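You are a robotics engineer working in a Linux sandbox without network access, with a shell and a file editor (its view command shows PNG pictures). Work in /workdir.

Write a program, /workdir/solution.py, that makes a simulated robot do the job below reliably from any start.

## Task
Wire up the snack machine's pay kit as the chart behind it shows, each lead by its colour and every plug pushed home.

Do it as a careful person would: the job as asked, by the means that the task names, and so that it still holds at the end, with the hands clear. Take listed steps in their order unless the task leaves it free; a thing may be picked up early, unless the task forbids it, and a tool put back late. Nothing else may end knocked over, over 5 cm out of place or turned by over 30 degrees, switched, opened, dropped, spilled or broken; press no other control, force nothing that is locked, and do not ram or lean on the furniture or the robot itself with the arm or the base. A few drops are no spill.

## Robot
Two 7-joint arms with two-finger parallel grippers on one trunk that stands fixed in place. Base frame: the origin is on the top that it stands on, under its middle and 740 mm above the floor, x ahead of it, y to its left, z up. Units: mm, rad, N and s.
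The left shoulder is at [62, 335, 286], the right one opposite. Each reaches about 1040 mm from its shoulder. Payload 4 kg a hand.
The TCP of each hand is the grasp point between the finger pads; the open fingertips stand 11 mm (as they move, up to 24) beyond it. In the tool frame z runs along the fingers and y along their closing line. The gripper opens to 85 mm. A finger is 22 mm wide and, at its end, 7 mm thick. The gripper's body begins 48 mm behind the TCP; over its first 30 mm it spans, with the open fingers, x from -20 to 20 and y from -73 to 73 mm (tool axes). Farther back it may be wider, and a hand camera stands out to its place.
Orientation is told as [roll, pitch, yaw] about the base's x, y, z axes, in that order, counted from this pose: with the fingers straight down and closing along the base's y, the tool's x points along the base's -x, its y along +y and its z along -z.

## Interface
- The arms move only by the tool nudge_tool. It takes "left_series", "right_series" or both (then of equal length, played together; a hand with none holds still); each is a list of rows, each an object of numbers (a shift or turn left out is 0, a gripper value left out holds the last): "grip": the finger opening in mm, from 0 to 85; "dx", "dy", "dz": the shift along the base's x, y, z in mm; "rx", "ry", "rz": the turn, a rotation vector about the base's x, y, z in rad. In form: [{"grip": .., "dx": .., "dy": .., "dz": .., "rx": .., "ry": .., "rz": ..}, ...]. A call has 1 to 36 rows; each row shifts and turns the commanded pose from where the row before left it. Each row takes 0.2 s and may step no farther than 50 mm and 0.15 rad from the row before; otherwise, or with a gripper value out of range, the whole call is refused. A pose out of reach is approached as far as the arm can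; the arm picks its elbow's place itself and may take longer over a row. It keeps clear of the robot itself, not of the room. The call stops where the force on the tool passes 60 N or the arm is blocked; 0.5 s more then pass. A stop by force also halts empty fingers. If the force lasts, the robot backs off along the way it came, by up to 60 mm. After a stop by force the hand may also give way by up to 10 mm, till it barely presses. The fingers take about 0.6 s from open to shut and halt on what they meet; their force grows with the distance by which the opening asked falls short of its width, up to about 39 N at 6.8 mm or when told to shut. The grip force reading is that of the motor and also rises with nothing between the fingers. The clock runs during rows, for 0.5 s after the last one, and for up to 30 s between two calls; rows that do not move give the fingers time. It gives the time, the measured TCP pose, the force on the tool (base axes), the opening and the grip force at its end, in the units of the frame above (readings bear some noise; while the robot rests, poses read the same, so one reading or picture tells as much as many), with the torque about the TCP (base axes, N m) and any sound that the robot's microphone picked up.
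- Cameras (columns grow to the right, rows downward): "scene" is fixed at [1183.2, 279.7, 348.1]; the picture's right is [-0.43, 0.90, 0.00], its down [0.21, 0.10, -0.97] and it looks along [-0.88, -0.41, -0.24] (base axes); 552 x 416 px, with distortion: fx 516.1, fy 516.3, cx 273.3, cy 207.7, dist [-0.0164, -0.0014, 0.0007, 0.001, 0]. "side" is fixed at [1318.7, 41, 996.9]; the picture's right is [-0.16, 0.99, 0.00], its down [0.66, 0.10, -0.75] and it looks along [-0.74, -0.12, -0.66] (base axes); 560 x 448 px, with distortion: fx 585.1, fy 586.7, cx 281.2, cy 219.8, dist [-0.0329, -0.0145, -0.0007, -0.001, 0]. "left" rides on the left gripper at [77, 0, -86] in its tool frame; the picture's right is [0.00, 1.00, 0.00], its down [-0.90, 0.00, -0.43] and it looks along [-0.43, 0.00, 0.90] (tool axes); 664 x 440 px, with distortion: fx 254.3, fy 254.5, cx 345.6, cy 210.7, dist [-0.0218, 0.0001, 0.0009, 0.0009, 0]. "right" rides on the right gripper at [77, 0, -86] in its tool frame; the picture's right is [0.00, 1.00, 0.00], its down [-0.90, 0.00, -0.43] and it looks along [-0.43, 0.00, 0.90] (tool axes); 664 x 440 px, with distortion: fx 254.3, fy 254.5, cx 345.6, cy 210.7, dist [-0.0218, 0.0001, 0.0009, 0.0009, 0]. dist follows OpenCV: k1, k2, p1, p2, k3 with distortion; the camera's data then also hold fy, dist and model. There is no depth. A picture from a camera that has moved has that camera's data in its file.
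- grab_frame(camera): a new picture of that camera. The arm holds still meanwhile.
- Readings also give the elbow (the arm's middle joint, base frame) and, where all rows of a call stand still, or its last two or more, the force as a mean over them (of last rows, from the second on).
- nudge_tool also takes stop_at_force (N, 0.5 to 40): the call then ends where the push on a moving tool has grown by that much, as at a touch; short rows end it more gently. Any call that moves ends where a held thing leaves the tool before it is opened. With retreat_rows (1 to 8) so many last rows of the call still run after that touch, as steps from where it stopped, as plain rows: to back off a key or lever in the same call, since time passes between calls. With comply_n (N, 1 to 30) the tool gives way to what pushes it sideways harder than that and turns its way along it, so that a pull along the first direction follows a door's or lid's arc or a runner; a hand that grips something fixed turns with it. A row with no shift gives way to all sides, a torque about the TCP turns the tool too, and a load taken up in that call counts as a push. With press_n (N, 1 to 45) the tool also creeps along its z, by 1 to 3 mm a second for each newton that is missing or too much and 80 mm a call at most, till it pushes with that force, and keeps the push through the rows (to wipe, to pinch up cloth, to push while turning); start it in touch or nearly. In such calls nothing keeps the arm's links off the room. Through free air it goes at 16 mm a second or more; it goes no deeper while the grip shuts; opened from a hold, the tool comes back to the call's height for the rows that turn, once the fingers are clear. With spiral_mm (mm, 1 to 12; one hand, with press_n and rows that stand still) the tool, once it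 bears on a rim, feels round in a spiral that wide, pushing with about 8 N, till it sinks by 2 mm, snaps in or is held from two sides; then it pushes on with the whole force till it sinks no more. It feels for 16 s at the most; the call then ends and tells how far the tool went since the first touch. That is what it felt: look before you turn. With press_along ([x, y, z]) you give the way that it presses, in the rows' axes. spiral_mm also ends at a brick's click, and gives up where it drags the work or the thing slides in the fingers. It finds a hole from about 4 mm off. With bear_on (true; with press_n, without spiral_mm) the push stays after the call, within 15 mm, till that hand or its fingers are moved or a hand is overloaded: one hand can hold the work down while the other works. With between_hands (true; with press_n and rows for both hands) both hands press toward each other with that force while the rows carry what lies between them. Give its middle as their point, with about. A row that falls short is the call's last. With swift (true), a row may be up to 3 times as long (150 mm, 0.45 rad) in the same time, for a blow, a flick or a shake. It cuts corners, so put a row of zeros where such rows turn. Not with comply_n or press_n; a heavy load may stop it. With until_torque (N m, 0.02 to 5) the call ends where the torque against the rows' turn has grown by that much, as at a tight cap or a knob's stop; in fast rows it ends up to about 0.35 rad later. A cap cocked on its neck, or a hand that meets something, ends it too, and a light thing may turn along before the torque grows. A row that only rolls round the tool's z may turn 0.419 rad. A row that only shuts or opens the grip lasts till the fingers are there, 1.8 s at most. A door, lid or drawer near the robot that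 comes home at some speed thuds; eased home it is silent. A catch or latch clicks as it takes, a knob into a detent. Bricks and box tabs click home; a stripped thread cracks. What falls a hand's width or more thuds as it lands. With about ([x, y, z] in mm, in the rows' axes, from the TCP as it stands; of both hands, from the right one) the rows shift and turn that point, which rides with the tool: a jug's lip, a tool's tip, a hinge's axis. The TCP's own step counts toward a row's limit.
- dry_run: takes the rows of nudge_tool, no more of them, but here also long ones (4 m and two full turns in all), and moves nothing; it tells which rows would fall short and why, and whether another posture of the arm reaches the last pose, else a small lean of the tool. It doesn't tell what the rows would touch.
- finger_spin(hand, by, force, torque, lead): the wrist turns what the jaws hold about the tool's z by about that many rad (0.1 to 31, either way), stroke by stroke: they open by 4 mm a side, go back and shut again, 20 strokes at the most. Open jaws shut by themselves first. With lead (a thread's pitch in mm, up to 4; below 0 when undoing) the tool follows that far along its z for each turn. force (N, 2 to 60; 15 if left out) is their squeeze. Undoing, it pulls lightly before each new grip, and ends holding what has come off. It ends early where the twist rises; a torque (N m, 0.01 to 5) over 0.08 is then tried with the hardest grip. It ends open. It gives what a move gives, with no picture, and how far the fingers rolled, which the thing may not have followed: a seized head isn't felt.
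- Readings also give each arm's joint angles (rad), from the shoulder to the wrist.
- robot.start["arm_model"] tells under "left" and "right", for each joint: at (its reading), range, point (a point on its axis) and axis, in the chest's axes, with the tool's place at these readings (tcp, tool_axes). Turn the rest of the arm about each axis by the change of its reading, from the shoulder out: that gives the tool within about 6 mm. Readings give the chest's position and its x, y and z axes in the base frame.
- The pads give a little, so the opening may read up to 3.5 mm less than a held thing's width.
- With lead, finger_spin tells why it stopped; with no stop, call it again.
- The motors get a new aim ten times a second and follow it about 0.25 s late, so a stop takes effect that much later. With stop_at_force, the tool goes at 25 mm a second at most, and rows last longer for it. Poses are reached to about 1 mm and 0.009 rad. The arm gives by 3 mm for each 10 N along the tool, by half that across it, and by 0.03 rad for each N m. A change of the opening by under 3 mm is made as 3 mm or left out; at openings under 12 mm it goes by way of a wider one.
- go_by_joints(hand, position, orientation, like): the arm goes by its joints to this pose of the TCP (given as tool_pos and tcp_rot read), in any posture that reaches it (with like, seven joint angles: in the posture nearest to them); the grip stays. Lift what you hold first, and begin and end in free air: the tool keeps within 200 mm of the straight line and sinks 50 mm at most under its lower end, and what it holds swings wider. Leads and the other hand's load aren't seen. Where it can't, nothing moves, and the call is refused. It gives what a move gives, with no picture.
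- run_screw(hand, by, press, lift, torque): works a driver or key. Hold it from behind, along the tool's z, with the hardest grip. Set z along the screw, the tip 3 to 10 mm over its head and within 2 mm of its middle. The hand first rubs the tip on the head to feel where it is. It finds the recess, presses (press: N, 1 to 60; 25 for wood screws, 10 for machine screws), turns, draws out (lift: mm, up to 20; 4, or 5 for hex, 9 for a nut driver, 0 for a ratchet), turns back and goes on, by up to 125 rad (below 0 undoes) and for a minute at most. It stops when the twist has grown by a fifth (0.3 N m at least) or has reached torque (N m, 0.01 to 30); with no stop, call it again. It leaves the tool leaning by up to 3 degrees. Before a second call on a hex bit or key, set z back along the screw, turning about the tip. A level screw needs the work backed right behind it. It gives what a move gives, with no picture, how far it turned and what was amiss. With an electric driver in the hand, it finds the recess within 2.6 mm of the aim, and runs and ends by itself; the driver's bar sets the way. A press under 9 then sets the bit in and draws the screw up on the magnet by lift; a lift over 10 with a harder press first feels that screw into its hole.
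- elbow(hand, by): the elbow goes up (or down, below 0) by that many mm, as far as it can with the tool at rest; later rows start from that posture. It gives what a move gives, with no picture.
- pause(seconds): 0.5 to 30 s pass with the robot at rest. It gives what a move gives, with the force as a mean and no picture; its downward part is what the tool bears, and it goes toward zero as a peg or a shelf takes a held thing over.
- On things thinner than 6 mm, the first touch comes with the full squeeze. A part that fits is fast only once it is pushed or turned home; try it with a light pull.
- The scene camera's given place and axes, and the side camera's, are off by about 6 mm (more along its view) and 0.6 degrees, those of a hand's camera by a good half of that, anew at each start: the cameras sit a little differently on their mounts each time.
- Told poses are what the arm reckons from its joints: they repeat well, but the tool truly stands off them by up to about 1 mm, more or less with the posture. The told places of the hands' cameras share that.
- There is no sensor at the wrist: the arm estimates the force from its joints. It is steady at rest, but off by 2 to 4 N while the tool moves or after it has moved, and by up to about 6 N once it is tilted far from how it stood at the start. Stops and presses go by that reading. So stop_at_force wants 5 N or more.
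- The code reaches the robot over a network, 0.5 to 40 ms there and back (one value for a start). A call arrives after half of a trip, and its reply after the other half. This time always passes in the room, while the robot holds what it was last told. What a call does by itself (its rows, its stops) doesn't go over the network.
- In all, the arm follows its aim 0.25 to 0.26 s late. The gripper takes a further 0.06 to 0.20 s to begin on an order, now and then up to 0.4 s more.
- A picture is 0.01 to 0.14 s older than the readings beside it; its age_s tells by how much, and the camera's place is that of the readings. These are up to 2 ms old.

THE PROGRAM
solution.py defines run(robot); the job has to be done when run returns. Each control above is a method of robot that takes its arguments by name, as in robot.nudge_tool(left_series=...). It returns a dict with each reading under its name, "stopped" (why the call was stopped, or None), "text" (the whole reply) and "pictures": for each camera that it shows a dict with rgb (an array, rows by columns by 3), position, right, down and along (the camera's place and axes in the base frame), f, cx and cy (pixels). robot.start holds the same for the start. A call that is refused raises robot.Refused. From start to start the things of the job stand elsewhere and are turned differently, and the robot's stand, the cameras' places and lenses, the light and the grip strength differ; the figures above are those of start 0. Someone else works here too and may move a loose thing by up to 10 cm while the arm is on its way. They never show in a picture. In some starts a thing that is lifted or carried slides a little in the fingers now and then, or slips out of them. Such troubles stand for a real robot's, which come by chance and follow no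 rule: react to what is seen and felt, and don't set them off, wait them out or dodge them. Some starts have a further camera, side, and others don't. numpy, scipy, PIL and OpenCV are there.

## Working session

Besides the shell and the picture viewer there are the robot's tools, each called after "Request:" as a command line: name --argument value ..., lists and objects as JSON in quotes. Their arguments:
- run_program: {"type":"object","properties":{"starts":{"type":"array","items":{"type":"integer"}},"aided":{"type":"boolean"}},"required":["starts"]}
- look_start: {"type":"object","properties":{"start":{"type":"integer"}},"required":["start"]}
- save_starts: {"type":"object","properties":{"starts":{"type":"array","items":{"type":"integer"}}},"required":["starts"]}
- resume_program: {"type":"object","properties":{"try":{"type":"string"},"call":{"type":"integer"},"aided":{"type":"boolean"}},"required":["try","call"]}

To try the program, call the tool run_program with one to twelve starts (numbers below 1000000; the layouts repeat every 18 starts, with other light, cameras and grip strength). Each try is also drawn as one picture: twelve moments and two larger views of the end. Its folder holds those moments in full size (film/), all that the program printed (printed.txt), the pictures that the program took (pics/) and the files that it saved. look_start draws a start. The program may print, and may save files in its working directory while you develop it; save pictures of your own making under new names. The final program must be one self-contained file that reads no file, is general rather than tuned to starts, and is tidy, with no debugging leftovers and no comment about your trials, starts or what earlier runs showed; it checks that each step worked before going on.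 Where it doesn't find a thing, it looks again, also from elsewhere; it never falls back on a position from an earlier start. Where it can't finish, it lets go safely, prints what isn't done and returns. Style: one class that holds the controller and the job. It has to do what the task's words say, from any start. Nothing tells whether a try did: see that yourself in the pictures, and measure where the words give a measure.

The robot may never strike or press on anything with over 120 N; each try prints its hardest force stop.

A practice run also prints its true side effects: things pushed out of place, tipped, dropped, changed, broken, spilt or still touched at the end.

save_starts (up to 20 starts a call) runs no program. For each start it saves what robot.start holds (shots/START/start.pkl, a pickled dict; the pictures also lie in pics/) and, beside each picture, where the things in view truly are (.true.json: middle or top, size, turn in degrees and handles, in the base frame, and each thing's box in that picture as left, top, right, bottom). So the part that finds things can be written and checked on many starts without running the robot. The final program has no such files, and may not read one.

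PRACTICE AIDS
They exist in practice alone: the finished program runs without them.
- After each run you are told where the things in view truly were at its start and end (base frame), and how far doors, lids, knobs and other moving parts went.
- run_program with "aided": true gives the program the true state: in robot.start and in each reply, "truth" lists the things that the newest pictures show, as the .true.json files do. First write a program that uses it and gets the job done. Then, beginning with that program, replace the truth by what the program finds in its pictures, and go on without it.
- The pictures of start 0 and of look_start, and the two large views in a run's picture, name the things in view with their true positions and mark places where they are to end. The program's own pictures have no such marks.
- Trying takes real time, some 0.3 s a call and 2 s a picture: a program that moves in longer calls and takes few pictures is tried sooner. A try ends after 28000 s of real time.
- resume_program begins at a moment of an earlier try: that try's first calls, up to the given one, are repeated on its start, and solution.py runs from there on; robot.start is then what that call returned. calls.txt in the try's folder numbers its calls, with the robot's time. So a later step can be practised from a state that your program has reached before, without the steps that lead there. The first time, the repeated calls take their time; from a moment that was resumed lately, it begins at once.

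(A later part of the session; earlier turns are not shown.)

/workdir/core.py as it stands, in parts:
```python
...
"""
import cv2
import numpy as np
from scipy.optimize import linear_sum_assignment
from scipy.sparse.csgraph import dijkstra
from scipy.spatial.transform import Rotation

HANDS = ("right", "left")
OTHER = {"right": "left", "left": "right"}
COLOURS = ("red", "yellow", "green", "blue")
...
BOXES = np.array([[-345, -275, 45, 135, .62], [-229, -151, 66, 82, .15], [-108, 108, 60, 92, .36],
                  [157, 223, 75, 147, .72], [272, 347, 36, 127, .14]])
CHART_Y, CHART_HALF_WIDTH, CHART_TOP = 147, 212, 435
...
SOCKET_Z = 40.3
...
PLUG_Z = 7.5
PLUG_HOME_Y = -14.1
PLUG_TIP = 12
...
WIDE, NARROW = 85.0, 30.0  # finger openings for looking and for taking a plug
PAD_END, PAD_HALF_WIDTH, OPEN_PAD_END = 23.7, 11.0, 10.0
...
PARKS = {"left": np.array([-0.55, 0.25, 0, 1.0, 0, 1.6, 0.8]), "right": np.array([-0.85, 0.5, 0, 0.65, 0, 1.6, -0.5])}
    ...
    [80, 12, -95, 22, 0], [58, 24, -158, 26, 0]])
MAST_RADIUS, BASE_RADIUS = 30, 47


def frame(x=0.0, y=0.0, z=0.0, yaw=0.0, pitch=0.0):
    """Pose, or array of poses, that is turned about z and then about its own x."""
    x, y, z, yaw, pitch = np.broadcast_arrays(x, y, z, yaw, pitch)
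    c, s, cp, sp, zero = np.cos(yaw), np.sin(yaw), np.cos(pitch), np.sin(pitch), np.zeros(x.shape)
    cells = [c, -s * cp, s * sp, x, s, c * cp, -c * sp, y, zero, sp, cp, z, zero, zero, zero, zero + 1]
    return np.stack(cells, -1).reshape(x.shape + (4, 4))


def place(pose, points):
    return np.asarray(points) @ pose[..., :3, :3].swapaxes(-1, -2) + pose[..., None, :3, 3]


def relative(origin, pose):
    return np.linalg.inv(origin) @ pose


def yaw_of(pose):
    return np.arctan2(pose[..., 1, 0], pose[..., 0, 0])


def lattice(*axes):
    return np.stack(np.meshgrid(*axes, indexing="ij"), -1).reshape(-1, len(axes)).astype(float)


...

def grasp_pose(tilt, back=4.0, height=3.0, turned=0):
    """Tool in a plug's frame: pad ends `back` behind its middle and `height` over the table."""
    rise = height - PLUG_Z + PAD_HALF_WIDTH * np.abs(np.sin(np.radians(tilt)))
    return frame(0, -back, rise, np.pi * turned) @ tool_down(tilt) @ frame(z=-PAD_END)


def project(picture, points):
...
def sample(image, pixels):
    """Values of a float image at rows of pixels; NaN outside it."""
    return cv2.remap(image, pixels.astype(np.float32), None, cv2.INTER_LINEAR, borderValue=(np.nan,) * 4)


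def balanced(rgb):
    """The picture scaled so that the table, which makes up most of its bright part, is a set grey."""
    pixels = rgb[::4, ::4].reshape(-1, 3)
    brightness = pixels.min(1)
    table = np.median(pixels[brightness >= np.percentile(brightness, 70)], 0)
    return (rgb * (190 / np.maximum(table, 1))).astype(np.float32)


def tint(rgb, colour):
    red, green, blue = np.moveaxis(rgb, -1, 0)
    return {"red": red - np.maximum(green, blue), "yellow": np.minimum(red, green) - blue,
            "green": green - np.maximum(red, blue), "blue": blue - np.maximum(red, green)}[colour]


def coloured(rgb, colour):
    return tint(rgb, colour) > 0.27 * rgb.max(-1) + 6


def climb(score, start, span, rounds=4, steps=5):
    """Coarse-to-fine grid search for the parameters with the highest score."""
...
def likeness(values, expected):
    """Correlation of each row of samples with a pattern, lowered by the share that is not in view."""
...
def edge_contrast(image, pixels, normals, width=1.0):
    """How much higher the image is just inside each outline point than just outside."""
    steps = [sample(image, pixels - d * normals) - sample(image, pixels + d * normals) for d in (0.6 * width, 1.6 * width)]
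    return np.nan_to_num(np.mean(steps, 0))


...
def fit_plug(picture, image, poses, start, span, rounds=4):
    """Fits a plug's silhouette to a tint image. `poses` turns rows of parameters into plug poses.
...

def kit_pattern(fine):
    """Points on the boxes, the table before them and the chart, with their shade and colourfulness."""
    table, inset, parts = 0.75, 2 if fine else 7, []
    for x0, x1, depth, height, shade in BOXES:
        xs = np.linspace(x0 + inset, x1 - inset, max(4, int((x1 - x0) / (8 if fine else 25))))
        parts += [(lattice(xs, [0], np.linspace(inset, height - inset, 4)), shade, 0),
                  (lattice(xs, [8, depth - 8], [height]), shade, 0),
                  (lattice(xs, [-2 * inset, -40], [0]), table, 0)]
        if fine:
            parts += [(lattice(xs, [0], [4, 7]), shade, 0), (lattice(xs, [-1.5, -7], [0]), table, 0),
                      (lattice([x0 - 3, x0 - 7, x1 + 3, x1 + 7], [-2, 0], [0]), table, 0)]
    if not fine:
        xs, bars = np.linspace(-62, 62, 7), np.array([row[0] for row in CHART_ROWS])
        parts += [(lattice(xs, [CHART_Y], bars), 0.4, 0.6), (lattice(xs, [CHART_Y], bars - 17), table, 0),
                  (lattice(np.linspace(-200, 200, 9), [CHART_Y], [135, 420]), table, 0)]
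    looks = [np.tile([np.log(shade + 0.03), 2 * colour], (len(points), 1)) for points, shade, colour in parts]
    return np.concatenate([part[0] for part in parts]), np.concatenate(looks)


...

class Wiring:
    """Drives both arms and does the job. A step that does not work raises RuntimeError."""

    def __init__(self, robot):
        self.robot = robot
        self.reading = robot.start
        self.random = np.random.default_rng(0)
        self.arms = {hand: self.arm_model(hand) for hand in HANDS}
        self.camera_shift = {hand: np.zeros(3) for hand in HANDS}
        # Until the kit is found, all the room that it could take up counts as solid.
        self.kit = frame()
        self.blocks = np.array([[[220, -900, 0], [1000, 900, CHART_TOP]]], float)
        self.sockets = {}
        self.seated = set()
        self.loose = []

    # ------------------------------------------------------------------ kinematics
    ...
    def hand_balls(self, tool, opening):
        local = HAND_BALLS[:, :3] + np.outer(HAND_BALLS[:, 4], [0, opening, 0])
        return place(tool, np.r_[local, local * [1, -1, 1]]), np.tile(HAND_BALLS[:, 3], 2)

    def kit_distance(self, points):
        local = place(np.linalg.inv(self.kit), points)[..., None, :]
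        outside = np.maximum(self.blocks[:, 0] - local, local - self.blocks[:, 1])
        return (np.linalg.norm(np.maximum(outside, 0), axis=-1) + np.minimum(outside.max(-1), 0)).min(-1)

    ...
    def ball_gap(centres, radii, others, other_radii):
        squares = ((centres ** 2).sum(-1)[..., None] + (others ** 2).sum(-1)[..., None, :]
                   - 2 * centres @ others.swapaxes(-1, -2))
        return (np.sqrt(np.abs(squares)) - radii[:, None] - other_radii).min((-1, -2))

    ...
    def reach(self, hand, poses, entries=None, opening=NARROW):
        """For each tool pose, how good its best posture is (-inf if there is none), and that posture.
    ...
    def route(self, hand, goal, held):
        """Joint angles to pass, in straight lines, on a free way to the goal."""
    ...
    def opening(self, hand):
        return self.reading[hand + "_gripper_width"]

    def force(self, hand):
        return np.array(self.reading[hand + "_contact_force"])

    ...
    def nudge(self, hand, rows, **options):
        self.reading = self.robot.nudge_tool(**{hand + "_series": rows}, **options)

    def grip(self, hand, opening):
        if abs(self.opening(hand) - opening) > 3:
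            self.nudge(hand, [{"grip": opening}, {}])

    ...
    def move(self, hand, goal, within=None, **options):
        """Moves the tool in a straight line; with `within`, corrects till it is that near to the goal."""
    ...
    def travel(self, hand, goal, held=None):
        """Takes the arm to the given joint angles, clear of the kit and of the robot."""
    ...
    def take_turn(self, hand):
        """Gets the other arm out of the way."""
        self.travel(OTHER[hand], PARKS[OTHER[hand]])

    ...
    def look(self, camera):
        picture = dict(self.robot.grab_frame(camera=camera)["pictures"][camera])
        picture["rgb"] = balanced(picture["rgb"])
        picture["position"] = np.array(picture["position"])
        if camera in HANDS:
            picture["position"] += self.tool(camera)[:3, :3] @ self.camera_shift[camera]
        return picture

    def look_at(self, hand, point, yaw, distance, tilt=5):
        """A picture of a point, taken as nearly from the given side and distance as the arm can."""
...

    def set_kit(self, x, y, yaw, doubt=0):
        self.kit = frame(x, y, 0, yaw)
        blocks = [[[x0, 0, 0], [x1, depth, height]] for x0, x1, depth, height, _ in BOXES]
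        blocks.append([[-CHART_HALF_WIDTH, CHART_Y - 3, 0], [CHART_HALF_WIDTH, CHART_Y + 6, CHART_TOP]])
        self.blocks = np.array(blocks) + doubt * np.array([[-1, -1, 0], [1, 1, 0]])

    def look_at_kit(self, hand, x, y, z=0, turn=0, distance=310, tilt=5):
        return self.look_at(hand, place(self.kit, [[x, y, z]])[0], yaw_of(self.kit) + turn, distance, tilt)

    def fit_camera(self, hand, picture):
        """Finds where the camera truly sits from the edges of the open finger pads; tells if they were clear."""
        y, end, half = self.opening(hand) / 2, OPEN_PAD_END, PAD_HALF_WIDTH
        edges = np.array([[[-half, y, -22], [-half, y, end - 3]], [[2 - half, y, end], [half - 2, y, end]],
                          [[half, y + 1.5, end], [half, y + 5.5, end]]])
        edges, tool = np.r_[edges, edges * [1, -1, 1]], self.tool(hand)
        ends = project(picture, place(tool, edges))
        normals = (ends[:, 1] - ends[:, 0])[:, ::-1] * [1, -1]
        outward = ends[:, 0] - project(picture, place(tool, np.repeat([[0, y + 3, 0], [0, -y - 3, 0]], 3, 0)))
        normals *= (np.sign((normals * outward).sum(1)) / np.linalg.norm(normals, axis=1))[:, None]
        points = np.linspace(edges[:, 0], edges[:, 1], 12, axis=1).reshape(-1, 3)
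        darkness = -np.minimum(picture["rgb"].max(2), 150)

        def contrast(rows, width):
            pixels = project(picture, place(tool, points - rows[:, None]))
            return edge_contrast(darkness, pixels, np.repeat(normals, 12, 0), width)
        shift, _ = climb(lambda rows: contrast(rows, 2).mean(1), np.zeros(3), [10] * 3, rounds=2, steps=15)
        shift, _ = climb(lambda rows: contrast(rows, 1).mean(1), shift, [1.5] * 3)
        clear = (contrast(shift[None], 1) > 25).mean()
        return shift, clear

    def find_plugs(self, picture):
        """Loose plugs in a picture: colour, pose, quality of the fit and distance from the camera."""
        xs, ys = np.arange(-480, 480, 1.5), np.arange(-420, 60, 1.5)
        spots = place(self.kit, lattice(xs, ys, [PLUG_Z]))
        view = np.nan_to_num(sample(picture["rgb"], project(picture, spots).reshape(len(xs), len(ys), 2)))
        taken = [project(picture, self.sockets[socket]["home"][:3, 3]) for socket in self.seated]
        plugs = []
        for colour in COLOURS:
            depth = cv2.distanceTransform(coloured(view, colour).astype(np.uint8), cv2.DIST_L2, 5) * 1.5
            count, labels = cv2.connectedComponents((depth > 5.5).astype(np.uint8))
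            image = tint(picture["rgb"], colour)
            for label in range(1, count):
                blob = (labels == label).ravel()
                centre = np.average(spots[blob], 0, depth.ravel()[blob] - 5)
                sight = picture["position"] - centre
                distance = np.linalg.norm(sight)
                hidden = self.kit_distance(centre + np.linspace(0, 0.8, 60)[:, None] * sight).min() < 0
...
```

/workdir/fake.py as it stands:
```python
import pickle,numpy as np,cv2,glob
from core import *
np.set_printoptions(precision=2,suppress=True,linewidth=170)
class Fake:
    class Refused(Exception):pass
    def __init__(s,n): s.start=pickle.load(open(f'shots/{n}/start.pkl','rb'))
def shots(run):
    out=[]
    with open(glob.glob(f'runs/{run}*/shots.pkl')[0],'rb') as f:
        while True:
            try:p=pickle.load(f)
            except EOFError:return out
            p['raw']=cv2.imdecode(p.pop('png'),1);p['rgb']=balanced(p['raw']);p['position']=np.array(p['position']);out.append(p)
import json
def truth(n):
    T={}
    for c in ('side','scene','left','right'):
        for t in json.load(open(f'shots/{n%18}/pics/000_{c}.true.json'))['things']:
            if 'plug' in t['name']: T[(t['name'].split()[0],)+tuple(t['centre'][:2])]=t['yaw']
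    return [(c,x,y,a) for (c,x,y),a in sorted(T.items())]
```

```bash
cd /workdir; python3 - <<'E'
s=open('core.py').read()
a=s.index('def kit_pattern(fine)');b=s.index('class Wiring:')
s=s[:a]+'''def kit_pattern():
    """Points on the boxes, the table before them and the chart, with their shade and colourfulness."""
    table, xs, bars = 0.75, np.linspace(-62, 62, 7), np.array([row[0] for row in CHART_ROWS])
    parts = [(lattice(xs, [CHART_Y], bars), 0.4, 0.6), (lattice(xs, [CHART_Y], bars - 17), table, 0),
             (lattice(np.linspace(-200, 200, 9), [CHART_Y], [135, 420]), table, 0)]
    for x0, x1, depth, height, shade in BOXES:
        xs = np.linspace(x0 + 7, x1 - 7, max(4, int((x1 - x0) / 25)))
        parts += [(lattice(xs, [0], np.linspace(7, height - 7, 4)), shade, 0),
                  (lattice(xs, [8, depth - 8], [height]), shade, 0), (lattice(xs, [-14, -40], [0]), table, 0)]
    looks = [np.tile([np.log(shade + 0.03), 2 * colour], (len(points), 1)) for points, shade, colour in parts]
    return np.concatenate([part[0] for part in parts]), np.concatenate(looks)


def fit_kit(pictures):
    """The kit's x, y and yaw that suit the pictures best, and how well."""
    points, expected = kit_pattern()
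    looks = [np.dstack([np.log(rgb.mean(2) + 0.03), 2 * np.ptp(rgb, axis=2) / (rgb.max(2) + 0.15)])
             for rgb in (picture["rgb"] / 255 for picture in pictures)]

    def scorer(blur):
        images = [cv2.GaussianBlur(look, (0, 0), blur * picture["f"] / 500) for look, picture in zip(looks, pictures)]

        def score(rows):
            poses = frame(rows[:, 0], rows[:, 1], 0, rows[:, 2])
            return np.mean([(((picture["position"] - poses[:, :3, 3]) * poses[:, :3, 1]).sum(1) < 0)
                            * likeness(sample(image, project(picture, place(poses, points))), expected)
                            for picture, image in zip(pictures, images)], 0)
        return score
    rows = lattice(np.arange(100, 701, 25), np.arange(-400, 401, 25), np.radians(np.arange(0, 360, 7.5)))
    scores = np.concatenate(list(map(scorer(5), np.array_split(rows, 12))))
    score = scorer(2)
    return max((climb(score, row, [20, 20, 0.08]) for row in rows[np.argsort(-scores)[:8]]), key=lambda fit: fit[1])


def fit_socket(picture, kit, socket, span):
    """How far a socket lies from its place in the kit, along x and y, and how well it matches."""
    width, height = socket["hole"]
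    points = lattice(np.arange(-9, 9.1, 0.5), [0], np.arange(-7, 7.1, 0.5))
    x, _, z = np.abs(points.T)
    outside = np.hypot(x, z) - width / 2 if width == height else np.maximum(x - width / 2, z - height / 2)
    points, outside = points[outside < 2.3], outside[outside < 2.3]
    rim, hole = 0.5, 0.1
    expected = (rim - hole) * np.tanh(2 * outside) + (socket["shade"] - rim) * np.tanh(2 * (outside - 1))
    image = picture["rgb"].min(2)

    def score(rows):
        poses = kit @ frame(socket["x"] + rows[:, 0], rows[:, 1], SOCKET_Z)
        return likeness(sample(image, project(picture, place(poses, points))), expected)
    rough, _ = climb(score, [0, 0], [span, span], rounds=1, steps=3 * span + 1)
    return climb(score, rough, [0.8, 0.8], rounds=3)


'''+s[b:]
a=s.index('    def set_kit(')
s=s[:a]+'''    def look_at_kit(self, hand, x, y, z=0, turn=0, distance=310, tilt=5):
        return self.look_at(hand, place(self.kit, [[x, y, z]])[0], yaw_of(self.kit) + turn, distance, tilt)

    def set_kit(self, x, y, yaw, doubt=0):
        self.kit = frame(x, y, 0, yaw)
        blocks = [[[x0, 0, 0], [x1, depth, height]] for x0, x1, depth, height, _ in BOXES]
        blocks.append([[-CHART_HALF_WIDTH, CHART_Y - 3, 0], [CHART_HALF_WIDTH, CHART_Y + 6, CHART_TOP]])
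        self.blocks = np.array(blocks) + doubt * np.array([[-1, -1, 0], [1, 1, 0]])

    def home(self, socket):
        """Pose of a plug that is home in the socket."""
        return self.kit @ frame(self.sockets[socket]["x"], PLUG_HOME_Y, SOCKET_Z)

    def find_kit(self):
        """Finds the kit roughly with the fixed cameras, then with a hand's; gives the pictures that showed it."""
        pictures = [self.look(camera) for camera in self.robot.start["pictures"] if camera not in HANDS]
        self.set_kit(*fit_kit(pictures)[0], doubt=70)
        for x, y, turn, distance in ((0, 0, 0, 420), (-150, 0, -0.4, 500), (0, -150, 0.4, 500), (0, -250, 0, 550)):
            picture = self.look_at_kit("right", x, y, 60, turn, distance, tilt=20)
            if picture is not None:
                found, quality = fit_kit([picture])
                if quality > 0.6:
                    self.set_kit(*found, doubt=8)
                    return pictures + [picture]
        raise RuntimeError("the kit was not found")

    def read_chart(self, pictures):
        """Gives each socket the colour of the bar in its row of the chart."""
        votes = np.zeros((len(CHART_ROWS), len(COLOURS)))
        for picture in pictures:
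            for row, (height, _, _) in enumerate(CHART_ROWS):
                points = place(self.kit, lattice(np.linspace(-50, 50, 11), [CHART_Y], height + np.arange(-20, 21)))
                rgb = np.nan_to_num(sample(picture["rgb"], project(picture, points).reshape(11, -1, 2)))
                votes[row] += [np.median(tint(rgb, colour).max(1).clip(0)) for colour in COLOURS]
        rows, columns = linear_sum_assignment(votes, maximize=True)
        if votes[rows, columns].min() < 15:
            raise RuntimeError("the chart could not be read")
        self.sockets = [{"x": x, "hole": hole, "colour": COLOURS[column], "shade": BOXES[BOXES[:, 0] < x][-1, 4]}
                        for (_, xs, hole), column in zip(CHART_ROWS, columns) for x in xs]

    def find_sockets(self):
        """Sets the kit's pose exactly by its sockets, seen from close by."""
        nominal, seen = [], []
        for x in (-130, 130, -30, 60, -220):
            picture = self.look_at_kit("right", x, 0, SOCKET_Z, distance=210, tilt=25)
            for socket in self.sockets if picture is not None else []:
                offset, quality = fit_socket(picture, self.kit, socket, 10)
                if quality > 0.7:
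                    nominal.append(socket["x"])
                    seen.append(offset)
            if len(set(nominal)) >= 5 and np.ptp(nominal) > 300:
                xs, (along, across) = np.array(nominal), np.transpose(seen)
                slope = np.median([(across[i] - across[j]) / (xs[i] - xs[j])
                                   for i, j in np.argwhere(xs[:, None] - xs > 90)])
                exact = self.kit @ frame(np.median(along), np.median(across - slope * xs), 0, slope)
                self.set_kit(*exact[:2, 3], yaw_of(exact))
                return
        raise RuntimeError("the sockets were not found")

    def fit_camera(self, hand, picture):
        """Where the camera sits off its told place, by the edges of the open pads, and the share of them seen."""
        y, end, half = self.opening(hand) / 2, OPEN_PAD_END, PAD_HALF_WIDTH
        edges = np.array([[[-half, y, -22], [-half, y, end - 3]], [[2 - half, y, end], [half - 2, y, end]],
                          [[half, y + 1.5, end], [half, y + 5.5, end]]])
        edges, tool = np.r_[edges, edges * [1, -1, 1]], self.tool(hand)
        ends = project(picture, place(tool, edges))
        normals = (ends[:, 1] - ends[:, 0])[:, ::-1] * [1, -1]
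        outward = ends[:, 0] - project(picture, place(tool, np.repeat([[0, y + 3, 0], [0, -y - 3, 0]], 3, 0)))
        normals *= (np.sign((normals * outward).sum(1)) / np.linalg.norm(normals, axis=1))[:, None]
        points = np.linspace(edges[:, 0], edges[:, 1], 12, axis=1).reshape(-1, 3)
        darkness = -picture["rgb"].max(2)

        def contrast(rows, width):
            pixels = project(picture, place(tool, points - rows[:, None]))
            return edge_contrast(darkness, pixels, np.repeat(normals, 12, 0), width)
        shift, _ = climb(lambda rows: contrast(rows, 2).mean(1), np.zeros(3), [12] * 3, rounds=2, steps=17)
        shift, _ = climb(lambda rows: contrast(rows, 1).mean(1), shift, [1.5] * 3)
        return shift, (contrast(shift[None], 1) > 25).mean()

    def calibrate(self, hand):
        """Measures the place of the hand's camera while it sees its fingers against the bare table."""
        side = 1 if hand == "left" else -1
        for x, y, turn in ((130, -110, 1.3), (60, -130, 0.9), (200, -160, 1.5), (0, -200, 0)):
            picture = self.look_at_kit(hand, side * x, y, turn=side * turn, distance=210, tilt=0)
            if picture is not None:
                shift, clear = self.fit_camera(hand, picture)
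                if clear > 0.85:
                    self.camera_shift[hand] += shift
                    return
        raise RuntimeError(f"the {hand} camera does not see its fingers clearly")

    def table_view(self, picture):
        """Points of a 1.5 mm grid over the table before the boxes, and where each colour shows on it."""
        xs, ys = np.arange(-480, 480, 1.5), np.arange(-420, 60, 1.5)
        spots = place(self.kit, lattice(xs, ys, [PLUG_Z])).reshape(len(xs), len(ys), 3)
        view = np.nan_to_num(sample(picture["rgb"], project(picture, spots)))
        return spots, {colour: coloured(view, colour) for colour in COLOURS}

    def other_leads(self, picture, colour):
        """Points on the table where leads of the other colours lie."""
        spots, masks = self.table_view(picture)
        return spots[np.any([mask for name, mask in masks.items() if name != colour], 0)]

    def find_plugs(self, picture, colours=COLOURS):
        """Loose plugs in a picture, with their colour, pose and the quality of the sighting."""
        def poses(rows):
            return frame(rows[:, 0], rows[:, 1], PLUG_Z, rows[:, 2])
        spots, masks = self.table_view(picture)
        taken = [project(picture, self.home(socket)[:3, 3]) for socket in self.seated]
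        plugs = []
        for colour in colours:
            depth = cv2.distanceTransform(masks[colour].astype(np.uint8), cv2.DIST_L2, 5) * 1.5
            count, labels = cv2.connectedComponents((depth > 5.5).astype(np.uint8))
            image = tint(picture["rgb"], colour)
            for blob in (labels == label for label in range(1, count)):
                centre = np.average(spots[blob], 0, depth[blob] - 5)
                sight = picture["position"] - centre
                distance = np.linalg.norm(sight)
                hidden = self.kit_distance(centre + np.linspace(0, 0.8, 60)[:, None] * sight).min() < 0
                seated = any(np.linalg.norm(project(picture, centre) - pixel) < 12 * picture["f"] / distance
                             for pixel in taken)
                if hidden or seated or not 6 < blob.sum() < 700:
                    continue
                fits = [fit_plug(picture, image, poses, [*centre[:2], yaw], [3, 3, 0.15], rounds=1)
                        for yaw in np.linspace(-np.pi, np.pi, 16, endpoint=False)]
                fits = [fit_plug(picture, image, poses, found, [2, 2, 0.15])
                        for found, _ in sorted(fits, key=lambda fit: -fit[1])[:3]]
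                found, quality = max(fits, key=lambda fit: fit[1])
                if quality > 0.6:
                    plugs.append({"colour": colour, "pose": frame(*found[:2], PLUG_Z, found[2]),
                                  "quality": quality - distance / 2000})
        return plugs

    def free_sockets(self, colour):
        return [i for i, socket in enumerate(self.sockets) if socket["colour"] == colour and i not in self.seated]

    def survey(self):
        """Looks over the table, from more places if need be, till every loose plug has been seen."""
        self.loose, self.overviews = [], []
        views = (("right", -170, -70, 0), ("right", 170, -70, 0), ("right", 0, -200, 0), ("left", 250, -100, 0.3),
                 ("right", -300, -60, 0.6), ("right", 0, -40, -0.7), ("right", -300, -220, 0), ("right", 250, -220, 0))
        sightings = []
        for hand, x, y, turn in views:
            picture = self.look_at_kit(hand, x, y, turn=turn)
            if picture is None:
                continue
            self.overviews.append(picture)
            sightings += self.find_plugs(picture)
            self.loose = []
            for plug in sorted(sightings, key=lambda plug: -plug["quality"]):
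                alike = [other for other in self.loose if other["colour"] == plug["colour"]]
                if len(alike) < 2 and all(apart(plug["pose"], other["pose"]) > 22 for other in alike):
                    self.loose.append(plug)
            if all(sum(plug["colour"] == colour for plug in self.loose) >= len(self.free_sockets(colour))
                   for colour in COLOURS):
                return

    def check_seated(self):
        """Looks at every socket from close by and notes which hold a plug that is home."""
        sightings = {}
        for hand, x in (("right", -130), ("right", 130), ("left", 250), ("right", -280), ("right", 0)):
            if all(sightings.get(i, (0, 0))[0] > 0.75 for i in self.seated) and len(sightings):
                break
            picture = self.look_at_kit(hand, x, -15, SOCKET_Z, distance=230, tilt=10)
            for i, socket in enumerate(self.sockets if picture is not None else []):
                (_, gap), quality = fit_plug(picture, tint(picture["rgb"], socket["colour"]),
                                             lambda rows: self.home(i) @ frame(rows[:, 0], -rows[:, 1]), [0, 1], [3, 4])
                sightings[i] = max(sightings.get(i, (0, 0)), (quality, gap))
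        self.seated = {i for i, (quality, gap) in sightings.items() if quality > 0.6 and gap < 4}
        return sightings

    # ------------------------------------------------------------------ planning

    def reach_plugs(self, hand, plugs, grasps, entry):
        """Merits and entry postures for each plug pose with each grasp; `entry` is an offset in the plug's frame."""
        merit, joints = self.reach(hand, (plugs[:, None] @ grasps).reshape(-1, 4, 4),
                                   (plugs[:, None] @ frame(*entry) @ grasps).reshape(-1, 4, 4))
        return merit.reshape(len(plugs), -1), joints.reshape(len(plugs), -1, 7)

    def reach_loose(self, hand, plug, grips):
        """As reach_plugs for one loose plug, without the grips whose fingers would meet another plug."""
        grasps = grasp_pose(*grips.T)
        merit, joints = self.reach_plugs(hand, plug["pose"][None], grasps, TABLE_ENTRY)
        others = [other["pose"] for other in self.loose if other is not plug] + [self.home(i) for i in self.seated]
        if others:
            balls = place(np.array(others), [[0, -20, 0], [0, -7, 0], [0, 7, 0]]).reshape(-1, 3)
            for rise in np.linspace(0, TABLE_ENTRY[2], 5):
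                fingers = self.hand_balls(plug["pose"] @ frame(z=rise) @ grasps, NARROW)
                merit[0, self.ball_gap(*fingers, balls, 10) < 0] = -np.inf
        return merit[0], joints[0]

    def plan_direct(self, plug, socket):
        """The best hand and grip that take the plug from where it lies into the socket."""
        plans = []
        for hand in HANDS:
            take, above = self.reach_loose(hand, plug, PLUGGING_GRIPS)
            put, before = self.reach_plugs(hand, self.home(socket)[None], grasp_pose(*PLUGGING_GRIPS.T), SOCKET_ENTRY)
            merit = np.minimum(take, put[0]) - np.abs(PLUGGING_GRIPS[:, 0] - 17) - 10 * (hand == "left")
            plans += [{"merit": merit[i], "hand": hand, "grip": PLUGGING_GRIPS[i], "above": above[i],
                       "entry": before[0, i], "spot": None} for i in np.flatnonzero(np.isfinite(merit))]
        return plans

    def plan_by_table(self, plug, socket):
        """Plans that lay the plug on a clear spot of the table from where it can go into the socket."""
        home = self.home(socket)
        spots = self.kit @ frame(*lattice(np.arange(-330, 331, 30), [-60, -90, -120, -160]).T, PLUG_Z)
        detour = apart(spots, plug["pose"]) + apart(spots, home)
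        clutter = np.concatenate([self.other_leads(picture, plug["colour"])[::3] for picture in self.overviews] + [[[0, 0, 0]]])
        others = np.array([other["pose"] for other in self.loose] + [self.home(i) for i in self.seated])
        cost = detour / 8 + 2 * np.maximum(0, 35 - cKDTree(clutter).query(spots[:, :3, 3])[0])
        cost[apart(spots[:, None], others).min(1) < 55] = np.inf
        order = np.argsort(cost)[:24]
        spots, cost, onward = spots[order], cost[order], np.full(len(order), -np.inf)
        for hand in HANDS:
            grasps = grasp_pose(*PLUGGING_GRIPS.T)
            put = self.reach_plugs(hand, home[None], grasps, SOCKET_ENTRY)[0][0]
            if np.isfinite(put).any():
                take = self.reach_plugs(hand, spots, grasps[np.isfinite(put)], TABLE_ENTRY)[0]
                onward = np.maximum(onward, take.max(1))
        cost -= np.maximum(onward, -200)
        plans = []
        for hand in HANDS:
            take, above = self.reach_loose(hand, plug, MOVING_GRIPS)
            take -= np.abs(MOVING_GRIPS - [10, 4, 0]) @ [0.5, 2, 30]
            best = [i for i in np.argsort(-take)[:5] if np.isfinite(take[i])]
            if best:
                put, entries = self.reach_plugs(hand, spots, grasp_pose(*MOVING_GRIPS[best].T), TABLE_ENTRY)
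                merit = take[best] + np.minimum(put, 20) - cost[:, None]
                plans += [{"merit": merit[i, j], "hand": hand, "grip": MOVING_GRIPS[best[j]], "above": above[best[j]],
                           "entry": entries[i, j], "spot": spots[i]} for i, j in np.argwhere(np.isfinite(merit))]
        return plans

    def choose(self):
        """The next plug, its socket and how to move it. Outer sockets go first, those that would bury a plug last."""
        pairs = []
        for colour in COLOURS:
            plugs, sockets = [plug for plug in self.loose if plug["colour"] == colour], self.free_sockets(colour)
            lengths = np.array([[apart(plug["pose"], self.home(i)) ** 2 for i in sockets] for plug in plugs])
            if lengths.size:
                pairs += [(plugs[i], sockets[j]) for i, j in zip(*linear_sum_assignment(lengths))]

        def rank(pair):
            plug, socket = pair
            cable = np.linspace(place(self.home(socket), [[0, 0, 0], [0, -50, 0]]), place(plug["pose"], [[0, -40, 0]] * 2), 30)
            buried = sum(np.linalg.norm((cable - other["pose"][:3, 3])[..., :2], axis=-1).min() < 30
                         for other in self.loose if other is not plug)
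            return self.failures[socket], buried, -abs(self.sockets[socket]["x"])
        for plug, socket in sorted(pairs, key=rank):
            plans = self.plan_direct(plug, socket) or self.plan_by_table(plug, socket)
            if plans:
                doubt = 4 * self.failures[socket]
                return plug, socket, max(plans, key=lambda plan: plan["merit"] + doubt * self.random.normal())
        raise RuntimeError("no loose plug was found within reach")

    # ------------------------------------------------------------------ handling

    def plug_in_hand(self, hand, picture, colour):
        """How far the held plug seems to be off its noted pose (y, z, pitch), and the quality of that fit."""
        pose = self.tool(hand) @ self.held
        return fit_plug(picture, tint(picture["rgb"], colour),
                        lambda rows: pose @ frame(rows[:, 3], rows[:, 0], rows[:, 1], 0, rows[:, 2]),
                        np.zeros(4), [3, 3, 0.1, 1])

    def pick(self, plug, plan):
        hand, colour = plan["hand"], plug["colour"]
        self.take_turn(hand)
        self.grip(hand, NARROW)
        self.travel(hand, plan["above"])
        picture = self.look(hand)
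        poses = [seen["pose"] for seen in self.find_plugs(picture, [colour])
                 if apart(seen["pose"], plug["pose"]) < 14 and seen["pose"][:3, 1] @ plug["pose"][:3, 1] > 0.97]
        if not poses:
            raise RuntimeError(f"the {colour} plug is no longer where it was seen")
        beside = np.abs(place(np.linalg.inv(poses[0]), self.other_leads(picture, colour)) + [0, plan["grip"][1], 0])
        over_cable = ((beside[:, 0] < NARROW / 2 + 10) & (beside[:, 1] < PAD_HALF_WIDTH + 3)).sum() > 5
        goal = poses[0] @ grasp_pose(*plan["grip"], height=5.3 if over_cable else 3)
        self.move(hand, frame(z=22) @ goal)
        self.move(hand, goal, within=0.5, stop_at_force=10)
        self.nudge(hand, [{"grip": 0}, {}])
        if not 15.7 < self.opening(hand) < 18:
            raise RuntimeError(f"the fingers did not close on the {colour} plug alone")
        # The pads square the plug, so only its place and pitch between them stay as they were.
        held, nominal = relative(self.tool(hand), poses[0]), np.linalg.inv(grasp_pose(*plan["grip"]))
        error = relative(nominal, held)
        self.held = nominal @ frame(0, error[1, 3], error[2, 3], 0, error[2, 1])
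        self.first_sight = self.plug_in_hand(hand, self.look(hand), colour)
        self.move(hand, frame(*TABLE_ENTRY) @ self.tool(hand))

    def carry(self, plan):
        hand = plan["hand"]
        self.travel(hand, plan["entry"], self.held)
        if self.opening(hand) < 12:
            raise RuntimeError("the plug slipped out of the fingers")

    def hold_at(self, hand, pose, **options):
        self.move(hand, pose @ np.linalg.inv(self.held), **options)

    def let_go(self, hand):
        self.nudge(hand, [{"grip": NARROW}, {}])
        self.held = None
        self.shift(hand, [0, 0, TABLE_ENTRY[2]])

    def lay_down(self, hand, spot):
        self.hold_at(hand, frame(z=12) @ spot)
        self.shift(hand, [0, 0, -11], stop_at_force=6)
        self.let_go(hand)

    def aim(self, hand, socket):
        """Sights the socket past the held plug; gives the pose that the plug will have when it is home."""
        home = self.home(socket)
        for _ in range(3):
            self.hold_at(hand, home @ frame(y=SOCKET_ENTRY[1]), within=0.5)
            picture = self.look(hand)
            sight = self.plug_in_hand(hand, picture, self.sockets[socket]["colour"])
            (x, y), quality = fit_socket(picture, self.kit, self.sockets[socket], 4)
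            step = relative(home, self.home(socket) @ frame(x))[0, 3]
            home = self.home(socket) @ frame(x)
            if abs(step) < 1.2:
                break
        return home

    def push_home(self, hand, home):
        """Presses the plug in, harder by steps and feeling round for the hole, till it snaps; tells if it did."""
        self.hold_at(hand, home @ frame(y=-PLUG_TIP - 4), within=0.3)
        inward, idle = home[:3, 1], self.force(hand)
        for options in ({"press_n": 12}, {"press_n": 12, "spiral_mm": 5}, {"press_n": 20}, {"press_n": 28}):
            self.nudge(hand, [{}] * 7, press_along=inward.tolist(), **options)
            snapped = "snap" in str(self.reading.get("heard"))
            if snapped:
                break
        for _ in range(4):
            load = (idle - self.force(hand)) @ inward
            if load < 3:
                break
            self.shift(hand, -inward * load / 2)
        return snapped

    def move_plug(self, plug, socket, plan):
        hand = plan["hand"]
        self.pick(plug, plan)
        self.carry(plan)
        if plan["spot"] is not None:
            self.lay_down(hand, plan["spot"])
            return
        home = self.aim(hand, socket)
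        if not self.push_home(hand, home):
            self.hold_at(hand, home @ frame(y=SOCKET_ENTRY[1]))
            raise RuntimeError(f"the {plug['colour']} plug did not go home")
        self.let_go(hand)
        self.seated.add(socket)

    def recover(self, hand):
        """Lays down what the hand still holds, opens it and lifts it clear."""
        if self.held is not None and self.opening(hand) > 12:
            pose = relative(self.kit, self.tool(hand) @ self.held)
            self.lay_down(hand, self.kit @ frame(pose[0, 3], min(pose[1, 3], -75), PLUG_Z, yaw_of(pose)))
        elif self.tool(hand)[2, 3] < 75 or self.held is not None:
            self.let_go(hand)

    # ------------------------------------------------------------------ the job

    def prepare(self):
        for hand in HANDS:
            self.shift(hand, [0, 0, max(0, CHART_TOP + 35 - self.tool(hand)[2, 3])])
        for hand in HANDS:
            self.travel(hand, PARKS[hand])
        self.read_chart(self.find_kit())
        for hand in HANDS[::-1]:
            self.calibrate(hand)
        self.find_sockets()

    def wire(self):
        for _ in range(30):
            socket, plan = None, None
            try:
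                if len(self.seated) == len(self.sockets):
                    self.check_seated()
                    if len(self.seated) == len(self.sockets):
                        return
                self.survey()
                plug, socket, plan = self.choose()
                self.move_plug(plug, socket, plan)
            except RuntimeError as trouble:
                print(f"Setback: {trouble}.")
                if plan is not None:
                    self.failures[socket] += 1
                    self.recover(plan["hand"])

    def run(self):
        self.prepare()
        self.wire()
        for hand in HANDS:
            self.travel(hand, PARKS[hand])
        missing = [socket for i, socket in enumerate(self.sockets) if i not in self.seated]
        print("Not done:", missing) if missing else print("All eight plugs are home.")


def run(robot):
    Wiring(robot).run()
'''
s=s.replace('''def grasp_pose(tilt, back=4.0, height=3.0, turned=0):''','''def grasp_pose(tilt, back, turned, height=3.0):''')
s=s.replace('''def lattice(*axes):''','''def apart(a, b):
    """Level distance between poses."""
    return np.linalg.norm((a - b)[..., :2, 3], axis=-1)


def lattice(*axes):''')
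s=s.replace('''MAST_RADIUS, BASE_RADIUS = 30, 47
''','''MAST_RADIUS, BASE_RADIUS = 30, 47
# Grips: lean of the tool in degrees, how far behind the plug's middle, 1 if the camera is ahead of it.
PLUGGING_GRIPS = np.array([(tilt, 4, 0) for tilt in (5, 7, 10, 13, 16, 20, 25)])
MOVING_GRIPS = np.array([(tilt, back, turned) for tilt in range(-40, 50, 10) for back in (-2, 4, 10) for turned in (0, 1)])
TABLE_ENTRY, SOCKET_ENTRY = (0, 0, 60), (0, -38, 22)
''')
s=s.replace('''        self.sockets = {}
        self.seated = set()
        self.loose = []
''','''        self.sockets, self.seated, self.failures = [], set(), Counter()
        self.loose, self.overviews = [], []
        self.held = None  # pose of the held plug in the tool's frame
''')
s=s.replace('import cv2\n','from collections import Counter\n\nimport cv2\n').replace('from scipy.spatial.transform','from scipy.spatial import cKDTree\nfrom scipy.spatial.transform')
open('core.py','w').write(s)
E
cat > plantest.py <<'E'
from fake import *
import time,sys
KIT={}
for s in map(int,sys.argv[1:]) if sys.argv[1:] else range(18):
    w=Wiring(Fake(s));P=w.robot.start['pictures']
    try: kits=pickle.load(open('kits2.pkl','rb'))
    except: kits={}
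    if s not in kits:
        pics=[dict(P[c],rgb=balanced(P[c]['rgb']),position=np.array(P[c]['position'])) for c in P]
        kits[s]=fit_kit(pics)[0];pickle.dump(kits,open('kits2.pkl','wb'))
    w.set_kit(*kits[s]);w.sockets=[{"x":x,"hole":h,"colour":c} for (_,xs,h),c in zip(CHART_ROWS,COLOURS) for x in xs]
    w.loose=[dict(colour=c,pose=frame(x,y,7.5,np.radians(a))) for c,x,y,a in truth(s)]
    o=[];t=time.time()
    for k in range(14):
        if len(w.seated)==8:break
        try: plug,so,plan=w.choose()
        except RuntimeError as e: o.append('STUCK '+str([(p['colour'],relative(w.kit,p['pose'])[:2,3].round()) for p in w.loose]));break
        h=plan['hand'];w.reading[OTHER[h]+'_joint angles']=PARKS[OTHER[h]];w.reading[h+'_joint angles']=PARKS[h];w.reading[h+'_gripper_width']=30
        r=''
        try:
            r+=str(len(w.route(h,plan['above'],None)));w.reading[h+'_joint angles']=plan['above'];w.reading[h+'_gripper_width']=17
            r+=str(len(w.route(h,plan['entry'],np.linalg.inv(grasp_pose(*plan['grip'])))))
        except RuntimeError: r+='NOROUTE'
        x=f"{w.sockets[so]['x']}{h[0].upper()}t{plan['grip'][0]}m{plan['merit']:.0f}/{r}"
        if plan['spot'] is None: w.seated.add(so);w.loose=[p for p in w.loose if p is not plug]
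        else: x='['+x+f" {plan['grip'][1:]} {relative(w.kit,plug['pose'])[:2,3].round()}>{relative(w.kit,plan['spot'])[:2,3].round()}]";plug['pose']=plan['spot']
        o.append(x)
    print(s,kits[s][:2].round(),*o,round(time.time()-t))
E
python3 plantest.py
```

```text
0 [302.  50.] [-310Lt-10m10/11 [4 0] [-271.  -66.]>[-210.  -60.]] -310Lt5m-13/11 310Lt10m18/21 [-190Rt40m67/11 [4 0] [-221. -145.]>[-180.  -60.]] -190Rt10m29/11 190Rt16m34/11 -75Rt16m39/11 75Rt16m39/11 25Rt16m39/11 -25Rt16m39/11 4
1 [315.  46.] 310Lt13m21/21 [-190Lt-10m53/11 [4 0] [-282.  -92.]>[-210.  -60.]] -190Rt25m31/11 190Rt16m38/11 -75Rt16m39/11 25Rt16m39/11 75Rt16m39/11 -25Rt16m39/11 STUCK [('yellow', array([-350.,  -92.]))] 8
2 [305.  49.] [-310Lt0m-11/NOROUTE [4 0] [-325.  -61.]>[-150.  -60.]] [310Lt-10m62/11 [4 0] [ 313. -174.]>[300. -90.]] 310Lt7m16/21 -190Lt5m-18/11 -310Lt5m-13/11 190Rt16m35/11 -75Rt16m39/11 25Rt16m39/11 75Rt16m39/11 -25Rt16m39/11 4
3 [309.  39.] 310Lt5m2/12 190Rt16m39/11 -75Rt16m38/11 75Rt16m39/11 [-310Rt10m45/11 [4 0] [-193. -140.]>[-180.  -60.]] -310Lt5m-11/11 -25Rt16m39/11 25Rt16m39/11 STUCK [('red', array([-272.,  -31.]))] 11
4 [309.  52.] [-310Rt30m25/11 [4 0] [-300. -198.]>[-210.  -60.]] 310Lt5m2/11 190Rt16m39/11 -75Rt16m39/11 25Rt16m39/11 75Rt16m39/11 -25Rt16m39/11 -310Lt5m-12/11 [-190Lt0m44/11 [4 0] [-267.  -65.]>[-180.  -60.]] -190Rt16m37/11 4
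5 [445. 173.] -190Rt16m39/11 -310Rt16m39/11 [190Lt-20m-205/11 [4 0] [ 211. -152.]>[ 150. -120.]] [190Lt-10m-185/11 [4 0] [ 150. -120.]>[210. -90.]] [190Lt-10m-189/11 [4 0] [210. -90.]>[150. -90.]] [190Lt-10m-181/11 [4 0] [150. -90.]>[210. -90.]] [190Lt-10m-189/11 [4 0] [210. -90.]>[150. -90.]] [190Lt-10m-181/11 [4 0] [150. -90.]>[210. -90.]] [190Lt-10m-189/11 [4 0] [210. -90.]>[150. -90.]] [190Lt-10m-181/11 [4 0] [150. -90.]>[210. -90.]] [190Lt-10m-189/11 [4 0] [210. -90.]>[150. -90.]] [190Lt-10m-181/11 [4 0] [150. -90.]>[210. -90.]] [190Lt-10m-189/11 [4 0] [210. -90.]>[150. -90.]] [190Lt-10m-181/11 [4 0] [150. -90.]>[210. -90.]] 10
6 [453. 180.] -310Rt16m39/11 -190Rt16m39/11 [190Lt-10m-199/11 [4 0] [249. -91.]>[180. -90.]] [190Lt-10m-194/11 [4 0] [180. -90.]>[ 90. -60.]] [190Lt-10m-186/11 [4 0] [ 114. -125.]>[180. -90.]] [190Lt-10m-192/11 [4 0] [180. -90.]>[ 120. -120.]] [190Lt-10m-183/11 [4 0] [ 120. -120.]>[180. -90.]] [190Lt-10m-192/11 [4 0] [180. -90.]>[ 120. -120.]] [190Lt-10m-183/11 [4 0] [ 120. -120.]>[180. -90.]] [190Lt-10m-192/11 [4 0] [180. -90.]>[ 120. -120.]] [190Lt-10m-183/11 [4 0] [ 120. -120.]>[180. -90.]] [190Lt-10m-192/11 [4 0] [180. -90.]>[ 120. -120.]] [190Lt-10m-183/11 [4 0] [ 120. -120.]>[180. -90.]] [190Lt-10m-192/11 [4 0] [180. -90.]>[ 120. -120.]] 9
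7 [447. 172.] -310Rt16m39/11 [310Lt-30m-239/2NOROUTE [4 0] [ 298. -143.]>[ 180. -160.]] [310Lt-20m-218/1NOROUTE [4 0] [ 180. -160.]>[ 330. -120.]] [310Lt-20m-213/2NOROUTE [4 0] [ 330. -120.]>[ 210. -120.]] [310Lt-20m-209/1NOROUTE [4 0] [ 210. -120.]>[ 330. -120.]] [310Lt-20m-213/2NOROUTE [4 0] [ 330. -120.]>[ 210. -120.]] [310Lt-20m-209/1NOROUTE [4 0] [ 210. -120.]>[ 330. -120.]] [310Lt-20m-213/2NOROUTE [4 0] [ 330. -120.]>[ 210. -120.]] [310Lt-20m-209/1NOROUTE [4 0] [ 210. -120.]>[ 330. -120.]] [310Lt-20m-213/2NOROUTE [4 0] [ 330. -120.]>[ 210. -120.]] [310Lt-20m-209/1NOROUTE [4 0] [ 210. -120.]>[ 330. -120.]] [310Lt-20m-213/2NOROUTE [4 0] [ 330. -120.]>[ 210. -120.]] [310Lt-20m-209/1NOROUTE [4 0] [ 210. -120.]>[ 330. -120.]] [310Lt-20m-213/2NOROUTE [4 0] [ 330. -120.]>[ 210. -120.]] 41
8 [450. 181.] -310Rt16m39/11 [310Lt-20m-207/21 [4 0] [ 274. -104.]>[ 330. -120.]] [310Lt-20m-215/2NOROUTE [4 0] [ 330. -120.]>[ 210. -120.]] [310Lt-10m-210/11 [4 0] [ 210. -120.]>[270. -90.]] [310Lt-10m-209/11 [4 0] [270. -90.]>[210. -90.]] [310Lt-10m-204/11 [4 0] [210. -90.]>[270. -90.]] [310Lt-10m-209/11 [4 0] [270. -90.]>[210. -90.]] [310Lt-10m-204/11 [4 0] [210. -90.]>[270. -90.]] [310Lt-10m-209/11 [4 0] [270. -90.]>[210. -90.]] [310Lt-10m-204/11 [4 0] [210. -90.]>[270. -90.]] [310Lt-10m-209/11 [4 0] [270. -90.]>[210. -90.]] [310Lt-10m-204/11 [4 0] [210. -90.]>[270. -90.]] [310Lt-10m-209/11 [4 0] [270. -90.]>[210. -90.]] [310Lt-10m-204/11 [4 0] [210. -90.]>[270. -90.]] 9
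9 [320.  43.] [310Lt-10m61/11 [4 0] [ 307. -185.]>[300. -90.]] 310Lt10m18/21 -190Rt16m39/11 190Rt16m39/11 75Rt16m39/11 -75Rt16m39/11 -25Rt16m39/11 25Rt16m39/11 STUCK [('yellow', array([-336.,  -52.]))] 8
10 [310.  47.] [-310Rt30m29/11 [4 0] [-321. -146.]>[-210.  -60.]] -310Lt5m-11/11 310Lt5m-10/14 190Rt16m39/11 -75Rt16m38/12 25Rt16m39/11 75Rt16m39/11 -25Rt16m39/11 STUCK [('red', array([-258.,   -1.]))] 10
11 [320.  35.] 310Lt5m-0/12 [-190Rt30m72/12 [4 0] [-270.  -76.]>[-210.  -60.]] -190Rt25m32/11 190Rt25m32/12 75Rt16m39/11 -75Rt16m39/11 -25Rt16m39/11 25Rt16m39/11 STUCK [('yellow', array([-336.,  -28.]))] 8
12 [308.  42.] [-310Rt30m23/11 [4 0] [-322. -160.]>[-180.  -60.]] 310Lt16m24/21 190Lt13m6/21 -75Rt16m38/11 75Rt16m39/11 -25Rt16m39/11 25Rt16m39/11 -310Lt5m-10/11 [-190Lt0m50/11 [4 0] [-261.  -56.]>[-180.  -60.]] -190Rt20m33/12 4
13 [314.  35.] [-310Rt40m33/11 [4 0] [-311.  -92.]>[-210.  -60.]] 310Lt10m18/21 190Rt16m39/11 -75Rt16m39/11 25Rt16m39/11 -310Lt7m-11/11 -190Rt25m28/11 75Rt16m39/11 -25Rt16m39/11 3
14 [316.  23.] [-310Rt30m37/11 [4 0] [-294. -100.]>[-240.  -60.]] -310Lt5m-15/11 310Lt10m18/11 -190Rt16m37/11 190Rt13m26/11 -75Rt16m39/11 25Rt16m39/11 75Rt16m39/11 -25Rt16m39/11 3
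15 [444. 173.] -310Rt20m37/12 [310Lt-30m-222/2NOROUTE [4 0] [ 297. -114.]>[ 330. -160.]] [310Lt-30m-217/21 [4 0] [ 330. -160.]>[ 270. -120.]] [310Lt-30m-226/21 [4 0] [ 270. -120.]>[ 330. -160.]] [310Lt-30m-217/21 [4 0] [ 330. -160.]>[ 270. -120.]] [310Lt-30m-226/21 [4 0] [ 270. -120.]>[ 330. -160.]] [310Lt-30m-217/21 [4 0] [ 330. -160.]>[ 270. -120.]] [310Lt-30m-226/21 [4 0] [ 270. -120.]>[ 330. -160.]] [310Lt-30m-217/21 [4 0] [ 330. -160.]>[ 270. -120.]] [310Lt-30m-226/21 [4 0] [ 270. -120.]>[ 330. -160.]] [310Lt-30m-217/21 [4 0] [ 330. -160.]>[ 270. -120.]] [310Lt-30m-226/21 [4 0] [ 270. -120.]>[ 330. -160.]] [310Lt-30m-217/21 [4 0] [ 330. -160.]>[ 270. -120.]] [310Lt-30m-226/21 [4 0] [ 270. -120.]>[ 330. -160.]] 7
16 [453. 184.] -310Rt16m39/11 [310Lt-20m-233/2NOROUTE [4 0] [ 332. -114.]>[ 150. -120.]] -190Rt16m39/11 [190Lt-20m-228/11 [4 0] [ 228. -125.]>[  90. -160.]] [310Lt-10m-200/11 [4 0] [ 150. -120.]>[210. -90.]] [310Lt-10m-206/11 [4 0] [210. -90.]>[150. -90.]] [310Lt-10m-196/11 [4 0] [150. -90.]>[210. -90.]] [310Lt-10m-206/11 [4 0] [210. -90.]>[150. -90.]] [310Lt-10m-196/11 [4 0] [150. -90.]>[210. -90.]] [310Lt-10m-206/11 [4 0] [210. -90.]>[150. -90.]] [310Lt-10m-196/11 [4 0] [150. -90.]>[210. -90.]] [310Lt-10m-206/11 [4 0] [210. -90.]>[150. -90.]] [310Lt-10m-196/11 [4 0] [150. -90.]>[210. -90.]] [310Lt-10m-206/11 [4 0] [210. -90.]>[150. -90.]] 9
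17 [442. 182.] -310Rt16m38/11 [310Lt-10m-233/2NOROUTE [10  0] [310. -71.]>[180. -90.]] -190Rt16m39/11 -75Rt16m39/11 25Rt16m39/11 75Rt16m22/11 -25Rt25m-2/11 [310Lt-10m-202/11 [4 0] [180. -90.]>[120. -90.]] [190Lt-10m-203/11 [4 0] [242. -97.]>[180. -90.]] [190Lt-10m-197/11 [4 0] [180. -90.]>[240. -90.]] [190Lt-10m-197/11 [4 0] [240. -90.]>[180. -90.]] [190Lt-10m-197/11 [4 0] [180. -90.]>[240. -90.]] [190Lt-10m-197/11 [4 0] [240. -90.]>[180. -90.]] [190Lt-10m-197/11 [4 0] [180. -90.]>[240. -90.]] 6
```

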